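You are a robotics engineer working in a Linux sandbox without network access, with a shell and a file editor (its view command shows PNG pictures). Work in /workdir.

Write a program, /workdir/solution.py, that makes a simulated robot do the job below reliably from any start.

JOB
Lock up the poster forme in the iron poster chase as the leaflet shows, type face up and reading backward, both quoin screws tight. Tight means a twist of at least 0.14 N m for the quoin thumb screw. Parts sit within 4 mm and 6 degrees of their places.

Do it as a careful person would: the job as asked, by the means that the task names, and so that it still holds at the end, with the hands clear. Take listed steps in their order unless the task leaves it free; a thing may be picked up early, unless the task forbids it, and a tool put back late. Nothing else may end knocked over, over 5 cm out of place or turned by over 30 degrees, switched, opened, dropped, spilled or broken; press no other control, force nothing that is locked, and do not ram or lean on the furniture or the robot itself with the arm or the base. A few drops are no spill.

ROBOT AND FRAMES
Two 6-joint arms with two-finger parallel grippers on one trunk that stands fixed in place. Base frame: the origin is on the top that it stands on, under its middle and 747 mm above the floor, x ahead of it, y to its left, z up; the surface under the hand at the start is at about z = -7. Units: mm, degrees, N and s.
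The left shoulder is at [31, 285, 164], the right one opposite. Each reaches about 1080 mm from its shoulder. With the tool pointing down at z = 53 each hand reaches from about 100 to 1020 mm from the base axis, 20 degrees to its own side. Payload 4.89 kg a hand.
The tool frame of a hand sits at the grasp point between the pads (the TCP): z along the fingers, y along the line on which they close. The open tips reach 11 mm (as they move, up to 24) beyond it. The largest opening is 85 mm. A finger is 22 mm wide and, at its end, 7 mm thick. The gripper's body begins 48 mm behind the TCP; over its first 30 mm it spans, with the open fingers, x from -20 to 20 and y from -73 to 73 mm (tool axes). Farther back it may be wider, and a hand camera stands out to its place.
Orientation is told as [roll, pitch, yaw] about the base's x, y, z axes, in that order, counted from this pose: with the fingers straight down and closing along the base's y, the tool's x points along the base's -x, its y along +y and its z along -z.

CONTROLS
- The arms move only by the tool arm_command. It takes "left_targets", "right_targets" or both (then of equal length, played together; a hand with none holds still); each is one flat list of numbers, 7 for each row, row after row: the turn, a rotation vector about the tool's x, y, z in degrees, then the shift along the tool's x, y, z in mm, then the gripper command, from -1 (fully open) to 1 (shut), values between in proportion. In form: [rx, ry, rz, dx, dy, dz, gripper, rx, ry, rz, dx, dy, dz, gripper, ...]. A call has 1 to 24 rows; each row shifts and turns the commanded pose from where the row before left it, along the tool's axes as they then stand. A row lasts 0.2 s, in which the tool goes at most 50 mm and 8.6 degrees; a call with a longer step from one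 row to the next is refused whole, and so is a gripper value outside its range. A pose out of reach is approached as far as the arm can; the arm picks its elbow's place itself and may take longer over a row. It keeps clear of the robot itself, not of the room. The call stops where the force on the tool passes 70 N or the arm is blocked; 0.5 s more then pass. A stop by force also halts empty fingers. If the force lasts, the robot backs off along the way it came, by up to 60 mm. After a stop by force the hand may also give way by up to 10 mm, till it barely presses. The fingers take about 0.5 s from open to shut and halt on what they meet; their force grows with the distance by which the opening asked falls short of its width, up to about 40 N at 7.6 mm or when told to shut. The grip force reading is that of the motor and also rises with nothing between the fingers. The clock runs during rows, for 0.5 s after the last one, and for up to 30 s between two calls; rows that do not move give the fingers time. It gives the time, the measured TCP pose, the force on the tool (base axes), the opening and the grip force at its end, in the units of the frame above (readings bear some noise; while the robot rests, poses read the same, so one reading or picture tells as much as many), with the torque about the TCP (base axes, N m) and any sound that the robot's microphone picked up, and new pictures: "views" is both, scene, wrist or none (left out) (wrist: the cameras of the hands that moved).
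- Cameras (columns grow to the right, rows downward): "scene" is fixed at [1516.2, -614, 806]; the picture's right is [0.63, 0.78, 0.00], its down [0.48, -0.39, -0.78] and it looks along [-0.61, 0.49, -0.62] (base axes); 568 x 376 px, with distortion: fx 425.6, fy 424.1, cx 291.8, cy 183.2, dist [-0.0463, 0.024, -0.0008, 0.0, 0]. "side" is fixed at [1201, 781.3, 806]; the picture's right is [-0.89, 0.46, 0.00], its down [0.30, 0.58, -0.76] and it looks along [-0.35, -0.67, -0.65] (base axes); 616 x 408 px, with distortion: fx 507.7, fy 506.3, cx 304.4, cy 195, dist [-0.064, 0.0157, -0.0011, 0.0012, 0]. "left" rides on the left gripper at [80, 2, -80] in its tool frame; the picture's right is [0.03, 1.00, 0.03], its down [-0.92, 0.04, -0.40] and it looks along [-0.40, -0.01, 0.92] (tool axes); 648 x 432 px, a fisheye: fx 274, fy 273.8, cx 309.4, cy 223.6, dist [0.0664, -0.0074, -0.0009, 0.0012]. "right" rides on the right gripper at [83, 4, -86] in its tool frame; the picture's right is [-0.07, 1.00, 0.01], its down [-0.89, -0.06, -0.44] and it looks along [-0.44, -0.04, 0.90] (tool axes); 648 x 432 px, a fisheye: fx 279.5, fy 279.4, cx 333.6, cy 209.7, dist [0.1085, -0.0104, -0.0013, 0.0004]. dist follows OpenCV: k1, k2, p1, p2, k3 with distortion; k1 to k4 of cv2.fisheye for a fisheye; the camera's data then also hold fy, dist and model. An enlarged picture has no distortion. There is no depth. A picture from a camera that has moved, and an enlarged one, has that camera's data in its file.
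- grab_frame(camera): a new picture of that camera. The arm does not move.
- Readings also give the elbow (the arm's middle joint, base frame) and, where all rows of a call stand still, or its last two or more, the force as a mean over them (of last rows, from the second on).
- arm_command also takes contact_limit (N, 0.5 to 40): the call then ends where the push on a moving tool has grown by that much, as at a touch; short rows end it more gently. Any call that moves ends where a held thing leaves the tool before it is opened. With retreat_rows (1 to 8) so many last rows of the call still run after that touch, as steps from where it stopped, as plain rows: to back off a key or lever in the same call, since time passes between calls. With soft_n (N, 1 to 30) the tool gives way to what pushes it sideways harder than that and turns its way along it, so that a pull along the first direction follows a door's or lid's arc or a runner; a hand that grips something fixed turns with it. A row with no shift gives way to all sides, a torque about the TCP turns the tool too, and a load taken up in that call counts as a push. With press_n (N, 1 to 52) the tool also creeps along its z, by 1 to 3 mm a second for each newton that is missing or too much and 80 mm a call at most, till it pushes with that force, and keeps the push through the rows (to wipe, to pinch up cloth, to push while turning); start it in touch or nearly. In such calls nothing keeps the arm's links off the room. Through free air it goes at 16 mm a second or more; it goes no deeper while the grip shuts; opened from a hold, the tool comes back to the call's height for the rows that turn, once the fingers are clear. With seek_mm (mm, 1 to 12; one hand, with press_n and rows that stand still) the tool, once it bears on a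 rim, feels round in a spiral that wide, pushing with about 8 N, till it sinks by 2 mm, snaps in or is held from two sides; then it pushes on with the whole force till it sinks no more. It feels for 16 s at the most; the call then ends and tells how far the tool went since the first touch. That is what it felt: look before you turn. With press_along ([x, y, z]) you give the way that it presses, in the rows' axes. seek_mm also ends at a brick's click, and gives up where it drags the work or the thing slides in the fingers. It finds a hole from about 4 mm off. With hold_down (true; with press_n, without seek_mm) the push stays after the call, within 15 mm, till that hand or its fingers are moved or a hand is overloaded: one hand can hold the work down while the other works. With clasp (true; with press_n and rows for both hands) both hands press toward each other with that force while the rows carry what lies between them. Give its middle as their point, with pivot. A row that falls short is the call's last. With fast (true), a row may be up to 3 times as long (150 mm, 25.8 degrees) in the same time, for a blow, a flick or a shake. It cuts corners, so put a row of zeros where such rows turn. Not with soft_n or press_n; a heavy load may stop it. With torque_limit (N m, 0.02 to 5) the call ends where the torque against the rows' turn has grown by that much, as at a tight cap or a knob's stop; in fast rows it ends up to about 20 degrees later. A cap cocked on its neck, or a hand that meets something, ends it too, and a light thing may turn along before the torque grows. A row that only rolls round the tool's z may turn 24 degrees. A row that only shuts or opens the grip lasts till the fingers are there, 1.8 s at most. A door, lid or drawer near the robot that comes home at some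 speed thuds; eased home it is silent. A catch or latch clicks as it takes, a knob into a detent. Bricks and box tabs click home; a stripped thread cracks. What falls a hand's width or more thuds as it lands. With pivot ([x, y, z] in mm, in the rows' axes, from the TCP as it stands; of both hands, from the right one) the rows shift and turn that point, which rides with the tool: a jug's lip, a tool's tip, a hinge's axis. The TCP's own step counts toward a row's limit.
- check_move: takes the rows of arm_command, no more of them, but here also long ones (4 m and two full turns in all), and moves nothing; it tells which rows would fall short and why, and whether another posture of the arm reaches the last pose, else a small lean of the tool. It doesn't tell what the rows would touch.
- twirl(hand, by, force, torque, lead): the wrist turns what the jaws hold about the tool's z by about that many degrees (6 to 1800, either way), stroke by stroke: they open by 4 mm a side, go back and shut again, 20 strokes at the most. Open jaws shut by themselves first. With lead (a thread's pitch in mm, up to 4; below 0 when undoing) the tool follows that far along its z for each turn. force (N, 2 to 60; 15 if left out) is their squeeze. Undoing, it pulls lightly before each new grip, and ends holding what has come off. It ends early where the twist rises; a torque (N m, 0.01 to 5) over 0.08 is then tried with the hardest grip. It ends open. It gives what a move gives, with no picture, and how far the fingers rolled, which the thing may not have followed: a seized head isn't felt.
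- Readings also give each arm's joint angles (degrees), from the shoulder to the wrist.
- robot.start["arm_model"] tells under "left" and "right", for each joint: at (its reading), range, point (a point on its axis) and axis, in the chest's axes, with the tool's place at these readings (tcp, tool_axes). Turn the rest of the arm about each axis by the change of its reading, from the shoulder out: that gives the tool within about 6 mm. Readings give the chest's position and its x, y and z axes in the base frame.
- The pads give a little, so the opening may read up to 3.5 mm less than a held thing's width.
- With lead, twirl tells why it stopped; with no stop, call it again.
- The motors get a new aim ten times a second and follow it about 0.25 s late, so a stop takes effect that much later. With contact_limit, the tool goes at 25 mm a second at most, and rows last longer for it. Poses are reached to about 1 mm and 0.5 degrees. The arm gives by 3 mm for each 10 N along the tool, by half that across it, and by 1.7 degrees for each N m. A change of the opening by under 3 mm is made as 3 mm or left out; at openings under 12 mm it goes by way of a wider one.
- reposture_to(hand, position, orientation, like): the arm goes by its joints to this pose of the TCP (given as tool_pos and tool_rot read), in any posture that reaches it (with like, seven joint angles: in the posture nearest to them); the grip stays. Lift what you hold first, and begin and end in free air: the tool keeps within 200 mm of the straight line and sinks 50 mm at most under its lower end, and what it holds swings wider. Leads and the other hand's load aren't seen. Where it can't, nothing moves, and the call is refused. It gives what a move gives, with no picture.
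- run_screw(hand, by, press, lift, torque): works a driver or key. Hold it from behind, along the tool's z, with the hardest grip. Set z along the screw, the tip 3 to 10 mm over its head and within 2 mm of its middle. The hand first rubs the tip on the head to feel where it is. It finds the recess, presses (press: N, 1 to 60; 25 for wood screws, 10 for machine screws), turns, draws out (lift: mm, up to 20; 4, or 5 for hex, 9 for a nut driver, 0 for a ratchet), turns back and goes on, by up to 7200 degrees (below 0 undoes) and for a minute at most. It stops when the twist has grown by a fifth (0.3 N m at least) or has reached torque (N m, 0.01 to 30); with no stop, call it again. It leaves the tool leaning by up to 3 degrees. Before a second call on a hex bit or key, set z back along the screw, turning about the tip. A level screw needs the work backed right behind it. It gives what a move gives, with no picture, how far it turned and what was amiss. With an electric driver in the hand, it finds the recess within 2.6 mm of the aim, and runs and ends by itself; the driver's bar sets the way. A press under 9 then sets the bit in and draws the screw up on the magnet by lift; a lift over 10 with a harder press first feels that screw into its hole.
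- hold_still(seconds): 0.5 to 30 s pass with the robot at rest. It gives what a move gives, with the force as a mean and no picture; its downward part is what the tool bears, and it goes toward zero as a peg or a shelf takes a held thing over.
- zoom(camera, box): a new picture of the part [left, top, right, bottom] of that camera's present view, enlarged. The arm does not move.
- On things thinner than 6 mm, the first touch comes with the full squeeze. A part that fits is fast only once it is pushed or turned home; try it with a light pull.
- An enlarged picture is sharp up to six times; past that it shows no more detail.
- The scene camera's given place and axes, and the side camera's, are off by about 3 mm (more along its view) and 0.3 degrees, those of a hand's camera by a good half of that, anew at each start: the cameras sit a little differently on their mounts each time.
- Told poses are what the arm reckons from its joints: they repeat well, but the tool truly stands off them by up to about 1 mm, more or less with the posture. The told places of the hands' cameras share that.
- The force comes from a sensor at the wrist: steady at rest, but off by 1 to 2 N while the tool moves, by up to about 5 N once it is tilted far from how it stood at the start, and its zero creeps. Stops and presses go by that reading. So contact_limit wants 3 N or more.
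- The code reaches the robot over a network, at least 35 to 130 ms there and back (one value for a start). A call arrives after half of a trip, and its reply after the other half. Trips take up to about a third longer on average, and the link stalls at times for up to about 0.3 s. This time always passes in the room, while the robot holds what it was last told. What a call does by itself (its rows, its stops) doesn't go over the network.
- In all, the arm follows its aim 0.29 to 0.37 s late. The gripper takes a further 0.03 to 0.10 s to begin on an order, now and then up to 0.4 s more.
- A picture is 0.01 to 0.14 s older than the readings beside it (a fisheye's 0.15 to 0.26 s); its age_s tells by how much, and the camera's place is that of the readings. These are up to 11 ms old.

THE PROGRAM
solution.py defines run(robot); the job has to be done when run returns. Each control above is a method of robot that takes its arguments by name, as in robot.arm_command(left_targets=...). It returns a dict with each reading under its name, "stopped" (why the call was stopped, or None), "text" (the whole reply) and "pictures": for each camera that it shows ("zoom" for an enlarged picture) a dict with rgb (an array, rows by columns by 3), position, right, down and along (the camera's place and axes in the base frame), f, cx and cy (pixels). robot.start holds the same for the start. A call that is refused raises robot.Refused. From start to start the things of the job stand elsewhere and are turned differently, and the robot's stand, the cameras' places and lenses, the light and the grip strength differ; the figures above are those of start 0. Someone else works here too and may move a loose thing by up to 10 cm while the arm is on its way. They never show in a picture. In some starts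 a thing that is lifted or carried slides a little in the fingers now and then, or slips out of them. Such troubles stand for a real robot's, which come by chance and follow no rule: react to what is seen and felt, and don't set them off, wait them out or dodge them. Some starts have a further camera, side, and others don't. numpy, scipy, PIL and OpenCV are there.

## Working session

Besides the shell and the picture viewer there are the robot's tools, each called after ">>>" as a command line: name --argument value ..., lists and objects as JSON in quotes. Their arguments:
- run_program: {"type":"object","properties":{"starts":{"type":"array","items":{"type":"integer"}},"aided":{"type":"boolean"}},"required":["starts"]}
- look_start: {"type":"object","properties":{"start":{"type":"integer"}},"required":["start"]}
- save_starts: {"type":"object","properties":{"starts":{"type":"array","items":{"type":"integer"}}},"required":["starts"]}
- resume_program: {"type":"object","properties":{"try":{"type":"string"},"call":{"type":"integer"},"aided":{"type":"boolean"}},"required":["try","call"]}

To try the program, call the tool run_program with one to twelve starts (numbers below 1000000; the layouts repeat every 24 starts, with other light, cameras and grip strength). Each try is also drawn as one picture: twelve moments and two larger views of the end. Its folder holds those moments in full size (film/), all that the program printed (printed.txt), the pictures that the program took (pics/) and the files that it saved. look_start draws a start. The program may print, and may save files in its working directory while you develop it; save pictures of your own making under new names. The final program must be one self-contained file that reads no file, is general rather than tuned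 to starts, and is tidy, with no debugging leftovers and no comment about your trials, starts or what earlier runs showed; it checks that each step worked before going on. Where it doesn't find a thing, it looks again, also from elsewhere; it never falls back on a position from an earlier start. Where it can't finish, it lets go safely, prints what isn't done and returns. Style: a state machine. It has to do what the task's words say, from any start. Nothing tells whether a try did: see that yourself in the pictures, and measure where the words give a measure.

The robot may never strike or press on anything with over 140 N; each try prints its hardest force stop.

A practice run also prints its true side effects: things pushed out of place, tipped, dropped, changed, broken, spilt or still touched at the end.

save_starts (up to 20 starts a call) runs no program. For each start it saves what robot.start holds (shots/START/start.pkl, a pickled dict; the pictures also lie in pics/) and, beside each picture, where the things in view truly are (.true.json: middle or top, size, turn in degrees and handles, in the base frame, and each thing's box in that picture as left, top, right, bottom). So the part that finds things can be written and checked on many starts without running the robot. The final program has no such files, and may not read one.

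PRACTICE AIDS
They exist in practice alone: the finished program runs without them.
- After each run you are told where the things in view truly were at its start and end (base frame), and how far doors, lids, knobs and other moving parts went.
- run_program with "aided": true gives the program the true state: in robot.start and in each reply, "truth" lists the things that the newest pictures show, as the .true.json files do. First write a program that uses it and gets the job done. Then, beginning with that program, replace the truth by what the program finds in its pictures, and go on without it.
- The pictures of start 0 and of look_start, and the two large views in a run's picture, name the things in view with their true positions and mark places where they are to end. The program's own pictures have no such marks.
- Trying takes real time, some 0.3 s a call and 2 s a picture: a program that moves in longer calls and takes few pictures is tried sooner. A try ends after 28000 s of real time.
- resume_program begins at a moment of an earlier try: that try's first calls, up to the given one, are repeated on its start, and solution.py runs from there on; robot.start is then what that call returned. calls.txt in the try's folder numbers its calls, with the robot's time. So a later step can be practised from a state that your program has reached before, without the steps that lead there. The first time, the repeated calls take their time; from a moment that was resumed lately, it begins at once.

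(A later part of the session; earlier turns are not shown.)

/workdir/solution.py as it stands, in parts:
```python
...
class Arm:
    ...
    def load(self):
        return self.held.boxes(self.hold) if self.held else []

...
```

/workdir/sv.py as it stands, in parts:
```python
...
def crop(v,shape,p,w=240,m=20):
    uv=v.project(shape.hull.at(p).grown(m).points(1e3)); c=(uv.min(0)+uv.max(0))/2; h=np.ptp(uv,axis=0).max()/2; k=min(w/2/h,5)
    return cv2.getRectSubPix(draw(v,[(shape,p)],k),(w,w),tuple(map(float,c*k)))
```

```bash
cd /workdir && sed -n 2425,2822p solution.py
```

```text
    PLAN = auto()
    FETCH = auto()
    DELIVER = auto()
    PUSH = auto()
    LOOSEN = auto()
    TIGHTEN = auto()
    INSPECT = auto()
    RECOVER = auto()
    LEAVE = auto()
    END = auto()


class Job:
    """Each state is the method of its name, which returns the next state."""

    def __init__(self, robot):
        self.bench = Bench()
        self.rig = Rig(robot, self.bench)
        self.planner = Planner(self.rig)
        self.raking = Raking(self.planner)
        self.hands = Hands(self.planner)
        self.wide, self.searched = [], []
        self.part, self.move = None, None
        self.inspected = None
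        self.margin = 8.0
        self.raking_from = 1  # the step from which parts are brought into reach ahead of their turn
        self.spent, self.plans, self.pushes, self.stuck = Counter(), Counter(), Counter(), Counter()

    def run(self, state=State.GET_BEARINGS):
        while state is not State.END:
            self.spent[self.bench.step] += TOLL
            if self.spent[self.bench.step] > PATIENCE:
                state = State.LEAVE
            try:
                state = getattr(self, state.name.lower())()
            except Setback as setback:
                print(f"Setback: {setback}.")
                self.spent[self.bench.step] += setback.weight
                state = State.RECOVER

    @property
    def busy_arm(self):
        return next((arm for arm in self.rig.arms if arm.held), None)

    def get_bearings(self):
        """Find the chase and the cards from afar, with the hands raised."""
        bench, rig = self.bench, self.rig
        for arm in rig.arms:
            arm.slide(Z * max(430 - arm.pose[2, 3], 30), 40)
        afar = [View(rig.arms[0].call("grab_frame", camera=name)["pictures"][name]) for name in rig.fixed]
        self.wide += [*afar, *(rig.look_around(arm) for arm in rig.arms)]
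        sights = [find_chase(view, (100, -800), (1200, 800), 7, 5) for view in self.wide[-2 - len(afar):]]
        bench.chase, bench.scale, support = max(sights, key=last)
        if support < 0.7:
            raise Setback("the chase is not in sight")
        bench.cards = find_cards(self.wide, bench.chase, bench.top)
        if len(bench.cards) < 2 and self.spent[bench.step] < 2:
            raise Setback("a card may be out of sight")
        return State.LOOK_BACK

    def look_back(self):
        """See what stands by each shoulder, and have the arm wait where it is clear of that."""
        bench, rig = self.bench, self.rig
        for arm in rig.arms:
            rig.drive(arm, LOOKING_BACK)
            tops = find_frames(rig.look_around(arm), arm.linkage.shoulder, bench.top + bench.scale * FRAME_HEIGHT)
            arm.linkage.beside = np.insert(tops, 3, FRAME_BERTH, 1)
            postures = np.array([[swing, *PARKED[1:]] for swing in np.arange(PARKED[0], LOOKING_BACK[0] + 1)])
            arm.parked = postures[np.minimum(rig.space(arm).arm_room(postures), 20).argmax()]
        return State.MEASURE_CHASE

    def feel_bed(self, arm):
        """The height of the chase's bed by this arm's readings, or None if it can't get there."""
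        spots = lattice((-55, -20, 20, 55), (-50, -10, 30), range(0, 360, 30)).reshape(-1, 3)
        poses = self.bench.chase @ flats(*spots.T[:2], tip_reach(0), spots[:, 2]) @ DOWN
        space = self.rig.space(arm)
        rooms = np.min([space.arm_room(arm.linkage.postures(shift(Z * z) @ poses), 0) for z in (-5, 45)], 0)
        if rooms.max() < 4:
            return None
        effort = norm((arm.linkage.postures(poses) - arm.posture) * EFFORT)
        arm.asked = 0.0
        self.rig.go(arm, shift(Z * 45) @ poses[np.argmax(np.minimum(rooms, 25) - effort / 100)])
        arm.slide(Z * -20)
        if not arm.feel(Z * -50, 3):
            raise Setback("the chase's bed was not felt")
        arm.slide(Z * 3)
        arm.feel(Z * -8, 3, 0.7)
        height = arm.pose[2, 3] - tip_reach(0)
        arm.slide(Z * 50)
        arm.asked = WIDE
        return height

    def measure_chase(self):
        """Look at the empty chase from all sides and touch it; that also sets the hands' cameras right."""
        bench, views, heights = self.bench, [], {}
        for arm in self.rig.arms:
            own = []
            for distance in (290, 210, 210, 210):
                own += filter(None, [self.rig.visit(bench.chase[:3, 3], 150, distance, [arm], own, all_round=True)])
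            if own and not views:
                spans = dict(x=14, y=14, z=12, rz=2)
                bench.chase = fit(own, CHASE.scaled(bench.scale), bench.chase, spans)[0]
            height = self.feel_bed(arm) if own else None
            if height is not None:
                heights[arm] = height
            views += own
        if not heights:
            raise Setback("the chase is out of reach")
        bench.chase[2, 3] = next(iter(heights.values()))
        offsets = {arm: Z * (heights.get(arm, bench.chase[2, 3]) - bench.chase[2, 3]) for arm in self.rig.arms}
        bench.chase, bench.scale, support, hands = calibrate(views, bench.chase, bench.scale, offsets)
        if support < 0.7:
            raise Setback("the chase was not seen well")
        for arm, (correction, offset) in hands.items():
            arm.correction, arm.offset = correction, offset
        exact = [view for view in self.wide if view.arm]
        for view in exact:
            view.arm.correct(view)
        bench.cards = max(find_cards(self.wide, bench.chase, bench.top, exact, bench.cards), bench.cards, key=len)
        bench.lay_out()
        return State.SURVEY

    def survey(self):
        """Find all the loose parts from above; those that seem toppled are left for a closer look."""
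        bench, views = self.bench, []
        for spot in ((400, -60), (0, -150), (-400, -40)):
            views += filter(None, [self.rig.visit(carry(bench.chase, [*spot, 0]), 270, 420)])
        corners = Box.between([-700, -420, 0], [700, 330, 0]).at(bench.chase).points(1e4)
        identify(Chart(views, corners.min(0), corners.max(0), 2), bench.parts, bench.top, bench.low(), ANY_WAY_UP)
        bench.note_extent()
        for part in bench.loose():
            if part.pose[2, 2] < 0.9:
                part.forget()
        return State.CHOOSE

    def choose(self):
        """Decide what the first step of the leaflet that is still open needs."""
        bench = self.bench
        self.part = next((part for part in bench.steps if part.pose is None), None)
        if self.part:
            return State.SEARCH
        if self.busy_arm:
            return State.RAKE
        locks = {quoin: (stick, screw) for stick, quoin, screw in bench.locks()}
        for quoin, (_, screw) in locks.items():
            screw.place[:2, 3] = (quoin.pose if quoin.near_place(15, 6) else quoin.place)[:2, 3]
        for bench.step, self.part in enumerate(bench.steps):
            part = self.part
            stick, screw = locks.get(part, (None, None))
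            slack = 6 if part.kind == "screw" else 3.3 if part.home or part in map(first, locks.values()) else 2.5
            if part.near_place(slack + self.leniency(part), 3 + self.leniency(part)):
                continue
            if screw and screw.near_place(6, 3) and part.near_place(15, 6):
                screw.home = False
                continue
            if part.kind in ("quoin", "screw") and self.inspected != part.kind:
                return State.INSPECT
            if stick and not stick.home:
                self.part = stick
                return State.PUSH
            if part.kind not in ("quoin", "screw") and part.near_place(WITHIN_A_PUSH, 8 + 6 * (part.kind in GLYPHS)):
                return State.PUSH
            return State.RAKE if self.wanted_nearer() else State.PLAN
        self.part = next((screw for _, screw in locks.values() if not screw.home), None)
        if self.part:
            return State.TIGHTEN
        return State.LEAVE if self.inspected == "all" else State.INSPECT

    def leniency(self, part):
        """What several pushes have not taken up is left for the quoins to close."""
        return np.interp(self.pushes[part], (2, 7), (0, 3))

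    def wanted_nearer(self):
        """The parts out of reach that are needed now or in this half of the forme."""
        bench = self.bench
        needed = bench.steps[bench.step:HALFWAY if bench.step < HALFWAY else None]
        needed = needed if bench.step >= self.raking_from else needed[:1]
        far = [part for part in bench.loose() if not (bench.in_chase(part.middle) or self.planner.in_reach(part))]
        lacking = Counter(part.kind for part in needed) - Counter(part.kind for part in bench.loose(far))
        return [part for part in far if part.kind in lacking]

    def search(self):
        """Look for a lost part: round the spot where it was last seen, then with empty hands all over the bench."""
        bench, part = self.bench, self.part
        spots = [carry(bench.chase, [x, y, 0]) for x in (0, -240, -480, 240, 480) for y in (-200, 70 * bool(x))]
        if part.last_seen is not None:
            spots = sorted([part.last_seen, *spots], key=lambda spot: norm(spot - part.last_seen))
        for index, spot in enumerate(spots):
            if index > 2 and self.busy_arm:
                return self.free_hand(self.busy_arm)
            centre, views = np.array([*spot[:2], bench.top]), []
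            for _ in range(2):
                views += filter(None, [self.rig.visit(centre, 190, 290, shun=[*views, *self.searched])])
            self.searched += views
            if views:
                bench.take_stock(views, centre, [arm.held for arm in self.rig.arms])
            if part.pose is not None:
                self.searched, part.unproven = [], True
                return State.CHOOSE
        part.mirages = ()
        raise Setback(f"the {part.name} was not found", 7)

    def rake(self):
        """Bring parts into reach, one stroke at a time; get a rake if the fingers won't do."""
        arm, wanted = self.busy_arm, self.wanted_nearer()
        if arm:
            far = [part for part in self.bench.loose([arm.held, *wanted]) if not self.planner.in_reach(part)]
            for part in (*wanted, *far):
                strokes = (self.raking.stroke(arm, part, arm.held, arm.hold, self.margin - less) for less in (0, 2))
                stroke = next(filter(None, strokes), None)
                if stroke and (part in wanted or stroke.gain > 35):
                    return self.sweep(stroke)
            return self.free_hand(arm)
        nudges = [stroke for part in wanted for stroke in self.raking.nudges(part)]
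        for stroke in nudges:
            if self.planner.in_reach(stroke.part, stroke.end):
                return self.sweep(stroke)
        self.margin = 8.0
        self.move = next(filter(None, (self.raking.next_move(part, self.margin, 14) for part in wanted)), None)
        if self.move:
            return State.FETCH
        if self.bench.step < len(self.bench.steps) - 6 and all(part.kind != self.part.kind for part in wanted):
            self.raking_from = self.bench.step + 1
            return State.CHOOSE
        self.move = next(filter(None, self.last_resorts(wanted)), None)
        if self.move:
            return State.FETCH
        if not nudges:
            wanted[0].forget()
            raise Setback(f"the {wanted[0].name} is out of reach", 5)
        return self.sweep(nudges[0])

    def last_resorts(self, wanted):
        """Moves for parts that no rake brings in easily: to make room round them, and to do with less of it."""
        planner, raking = self.planner, self.raking
        planner.margin = MARGIN
        yield from map(planner.clear_away, wanted)
        yield from map(planner.make_room, wanted)
        far = [other for part in wanted for other in self.bench.crowding(part)
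               if other not in wanted and not planner.in_reach(other)]
        self.margin = 3.0
        yield from (raking.next_move(part, self.margin, 14) for part in (*wanted, *far))
        planner.margin = LEAST_MARGIN
        yield from map(planner.clear_away, wanted)
        yield from (raking.next_move(part, self.margin, 0) for part in wanted)

    def sweep(self, stroke):
        self.hands.sweep(stroke)
        self.raking.idle.clear()
        return State.CHOOSE

    def free_hand(self, arm):
        self.move = self.planner.lay_down(arm)
        if self.move is None:
            raise Setback(f"there is nowhere to put the {arm.held.name} down")
        return State.DELIVER

    def plan(self):
        """Find the next move of the part, or of its twin if that is easier; failing that, make room round it."""
        part, others = self.part, self.bench.loose([self.part])
        self.plans[part] += 1
        self.planner.margin = np.interp(self.plans[part], (3, 5), (MARGIN, LEAST_MARGIN))
        for stray in (other for other in others if self.bench.plate.distance(other.middle) < -3):
            self.move = self.planner.clear_away(stray)
            if self.move:
                return State.FETCH
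            if self.bench.in_chase(stray.middle) and self.stuck[stray] < 5:
                self.part = stray
                return State.LOOSEN
        self.move = self.planner.next_move(part)
        if self.move is None and self.bench.in_chase(part.middle):
            return State.LOOSEN
        for twin in (other for other in others if other.kind == part.kind and not self.bench.in_chase(part.middle)):
            part.pose, twin.pose = twin.pose, part.pose
            move = self.planner.next_move(part)
            if move and (self.move is None or move.cost < self.move.cost):
                self.move = move
            else:
                part.pose, twin.pose = twin.pose, part.pose
        if self.move is None or (self.plans[part] > 3 and self.move.cost > 2 * DETOUR):
            self.move = self.planner.make_room(part) or self.move
        if self.move:
            return State.FETCH
        self.planner.reached[part.kind, part.pose.tobytes()] = bool(self.planner.failed)
        self.planner.failed.clear()
        raise Setback(f"no hand can take the {part.name}")

    def fetch(self):
        tool = self.move.part.pose @ self.move.grasp.pose
        try:
            self.hands.pick(self.move.arm, self.move.part, self.move.grasp)
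        except Setback:
            self.planner.failed.append(tool)
            raise
        self.planner.failed.clear()
        self.pushes[self.move.part] = 0
        return State.DELIVER

    def deliver(self):
        if self.move.goal is None:
            return State.CHOOSE
        if self.move.onward:
            self.hands.hand_over(self.move)
            self.move = self.move.onward
            return State.DELIVER
        if not self.move.setting:
            self.hands.put_aside(self.move)
        elif self.move.part.kind == "screw":
            self.hands.seat(self.move)
        else:
            self.hands.put_in(self.move)
        return State.CHOOSE

    def push(self):
        """Push the part across its row or along it; the side stick leaves the foot quoin some room at first."""
        part, ((_, foot_quoin, _), (side_stick, _, _)) = self.part, self.bench.locks()
        x, y, _ = carry(inverse(part.place), part.pose[:3, 3])
        along = abs(x) > max(1.5 + self.leniency(part), -y)
        self.pushes[part] += 1
        way = -np.sign(x) * part.place[:3, 0] if along else part.place[:3, 1]
        short = (0.1 if along else 0 if foot_quoin.near_place(4, 6) else 2.3) * (part is side_stick)
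        offer = self.planner.push(part, way)
        if offer:
            self.hands.push(part, way, short, *offer)
            part.home &= not along
        elif part.near_place(3.3, 3):
            part.home = True
        else:
            offer = self.planner.drag(part, way)
            if offer is None:
                return State.PLAN
            self.hands.drag(part, *offer)
            self.hands.look_at(offer[0], part)
        return State.CHOOSE

    def loosen(self):
        """Draw a part that is stuck in the chase clear, unless a second look at it comes first."""
        part = self.part
        self.stuck[part] += 1
        attempt = self.stuck[part] - 1 - (part.pose[2, 2] > 0.9)
        offer = self.planner.drag_clear(part, attempt) if attempt >= 0 else None
        if offer:
            self.hands.drag(part, *offer)
        part.forget()
        raise Setback(f"the {part.name} is hard to take where it lies", 0.7)

    def tighten(self):
        self.hands.tighten(self.part, next(quoin for _, quoin, screw in self.bench.locks() if screw is self.part))
        self.inspected = None
        return State.CHOOSE

    def inspect(self):
        """Check all that lies in the chase."""
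        bench, views = self.bench, []
        for _ in range(2):
            views += filter(None, [self.rig.visit(bench.chase[:3, 3], 120, 200, shun=views)])
        bench.check_forme(views)
        self.inspected = self.part.kind if self.part else "all"
        return State.CHOOSE

    def recover(self):
        """Lift the hands clear, put down what they hold, and look the forme over if the trouble was there."""
        for arm in self.rig.arms:
            if not arm.held and arm.asked < arm.opening - 3:
                arm.grip(arm.opening + 6)
            if arm.pose[2, 3] < self.bench.top + 75:
                arm.slide(Z * HOVER)
        if not self.bench.parts:
            return State.GET_BEARINGS
        if not self.bench.lying():
            return State.SURVEY
        self.inspected = None
        if self.busy_arm:
            return self.free_hand(self.busy_arm)
        in_forme = self.part in self.bench.lying() and self.bench.in_chase(self.part.middle)
        return State.INSPECT if in_forme else State.CHOOSE

    def leave(self):
        """Let go, take the hands away, and tell what is not done."""
        for arm in sorted(self.rig.arms, key=lambda one: one.pose[2, 3]):
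            with suppress(Setback):
                if arm.held:
                    arm.feel(Z * (self.bench.top - arm.pose[2, 3]), 3, 4)
                    self.hands.let_go(arm, 12)
                elif arm.asked < arm.opening - 3:
                    arm.grip(arm.opening + 6)
                arm.slide(Z * HOVER)
                self.rig.go(arm, arm.linkage.poses(arm.parked)[0], WIDE)
        undone = [f"the {part.name} is not in its place" for part in self.bench.steps if not part.near_place(4, 6)]
        undone += ["a screw is not tight" for part in self.bench.steps if part.kind == "screw" and not part.home]
        if not self.bench.steps:
            undone = ["the chase was not found"]
        print(f"Not done: {'; '.join(undone)}." if undone else "The forme is locked up.")
        return State.END


def run(robot):
    Job(robot).run()
```

```bash
cd /workdir && grep -n "GLYPHS\b" solution.py | head -20; sed -n "$(grep -n '^GLYPHS' solution.py | cut -d: -f1),+22p" solution.py | cut -c1-130; cat > iview.py <<'E'
import glob,json,os,numpy as np
from PIL import Image, ImageDraw
cases={'343':(940,-204,3,146),'346':(668,-374,10,61),'349':(672,-278,7,166),'375':(703,-466,9,160),'344':(813,-298,5,-108),'348':(770,-132,5,114)}
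tiles=[]
for s,(x,y,z,a) in cases.items():
    got=[]
    for j in sorted(glob.glob(f'runs/056_start{s}/pics/*_zoom.json'),key=lambda p:int(os.path.basename(p).split('_')[0])):
        c=json.load(open(j)); p=np.array([x,y,z])-np.array(c['position'])
        d=p@np.array(c['along'])
        if d<=0: continue
        u=c['cx']+c['f']*(p@np.array(c['right']))/d; v=c['cy']+c['f']*(p@np.array(c['down']))/d
        im=Image.open(j[:-4]+'png'); r=c['f']*36/d
        if r<u<im.width-r and r<v<im.height-r and int(os.path.basename(j).split('_')[0])<420: got.append((r,j,u,v))
    for r,j,u,v in sorted(got,reverse=True)[:2]:
        t=Image.open(j[:-4]+'png').convert('RGB').crop((int(u-r),int(v-r),int(u+r),int(v+r))).resize((380,380))
        ImageDraw.Draw(t).text((3,3),s+' '+os.path.basename(j),fill=(255,255,0)); tiles.append(t)
sheet=Image.new('RGB',(380*4,380*3))
for i,t in enumerate(tiles): sheet.paste(t,(i%4*380,i//4*380))
sheet.save('v/i.png')
E
python iview.py
```

```text
195:GLYPHS = dict(
223:    for index, flat_list in enumerate(GLYPHS[name]):
256:    **{name: letter(name) for name in GLYPHS},
272:    **{name: [0 * X, 90 * Y, -90 * Y, 90 * X, -90 * X, 180 * Y] for name in GLYPHS},
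629:        return f"letter {self.kind}" if self.kind in GLYPHS else self.kind
653:        period = 360 if self.kind in GLYPHS and self.kind != "I" else 180
681:    outlines = [scale * np.reshape(flat_list, (-1, 2)) for flat_list in GLYPHS[part.kind]]
706:    face_up = part.kind in GLYPHS and up[2] > 0
787:    if part.kind not in GLYPHS or pose[2, 2] < 0.99:
790:            for other in parts if other.kind in GLYPHS and other is not part for spin in (0, 180)]
804:            for spin in (0, 180) if part.kind in GLYPHS or rest[2, 2] < 0.9 else (0,):
1301:            if part.kind in (*GLYPHS, "rule"):
1637:        if part.kind in GLYPHS:
1886:        if part.kind not in GLYPHS:  # the fingers' flat sides push low down, so that a narrow part doesn't tip
2218:        if part.kind in GLYPHS:
2585:            if part.kind not in ("quoin", "screw") and part.near_place(WITHIN_A_PUSH, 8 + 6 * (part.kind in GLYPHS)):
GLYPHS = dict(
    T=[[-12.5, 23, -12.5, 14.2, -5.7, 14.2, -5.7, -23, 5.7, -23, 5.7, 14.2, 12.5, 14.2, 12.5, 23]],
    N=[[-14.6, 23, -14.6, -23, -3.1, -23, 2.9, -0.2, 2.9, -23, 14.6, -23, 14.6, 23, 2.4, 23, -3.1, 1.2, -3.1, 23]],
    I=[[-6.4, 23, -6.4, -23, 6.4, -23, 6.4, 23]],
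    R=[[13.5, 23, -6.1, 23, -10.1, 21.6, -12.5, 18.5, -13.5, 13.5, -13.4, 6.3, -11.7, 2.8, -8.6, 1.1, -11.6, -0.5,
        -12.8, -3.7, -12.8, -23, -1.9, -23, -1.9, -3.2, -0.2, -2, 2.3, -2, 2.3, -23, 13.5, -23],
       [2.3, 14.6, -1.5, 14.6, -2.7, 13.3, -2.6, 7.7, -1.3, 6.2, 2.3, 6]],
    P=[[13, 23, -2.4, 23, -7.1, 22.1, -10.7, 19.2, -12.9, 13.9, -13, 5.3, -11, -1.5, -6.3, -4.6, 2.5, -5, 2.5, -23,
        13, -23], [2.5, 14.7, -1, 14.4, -2.4, 12, -2.4, 6.4, -1.1, 3.9, 2.5, 3.4]],
    E=[[14.8, 23, -13.9, 23, -13.9, 14.2, 0.2, 14.2, 0.2, 5.2, -13.3, 5.2, -13.3, -3.5, 0.2, -3.5, 0.2, -14.1,
        -14.8, -14.1, -14.8, -23, 14.8, -23]],
    L=[[14, 23, 0.1, 23, 0.1, -15.2, -14, -15.2, -14, -23, 14, -23]],
    A=[[11.1, 23, -11.3, 23, -17.5, -23, -5.1, -23, -4.1, -15.6, 3.8, -15.6, 4.7, -23, 17.5, -23],
       [0, 17.6, 2.9, -8.2, -3.1, -8.2]],
    S=[[0.4, 23.2, -8.2, 21.9, -12.7, 18.9, -14.9, 14.4, -15.4, 9.7, -2.3, 9.7, -2.3, 14, 0.4, 15.1, 3.7, 13.4,
        2.5, 9.9, -8.6, 2.3, -13.2, -1.3, -15.8, -6.4, -15.6, -13.7, -12.8, -19.3, -7.6, -22.3, -0.1, -23.1,
        8, -21.9, 12.6, -19.4, 15.4, -14.6, 15.8, -5.7, 3.1, -5.7, 2.9, -13.4, 0.2, -15, -3.1, -13.6, -2.8, -8.4,
        -0.5, -5.3, 9.6, 1.7, 13.5, 4.9, 15.7, 9.9, 15.4, 15.2, 12.5, 19.8, 7.6, 22.3]])
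LOW, BOSS_RADIUS, BOSS_TOP = 16.0, 7.5, 24.0
HEAD_RADIUS, STEM, SCREW_TOP, FREE_DEPTH, PITCH = 12.4, 13.5, 27.0, 6.9, 1.0
INSIDE, WALL, PLATE, PLATE_THICKNESS = np.array([179.6, 169.3]), 18.0, np.array([249.2, 234.8]), 12.0
CARD_WIDTH, CARD_DEPTH, CARD_SLANT, CARD_LEAN = 420.0, 194.0, 303.5, 30.2
FRAME_HEIGHT, FRAME_BERTH = 115.0, 27.0
```

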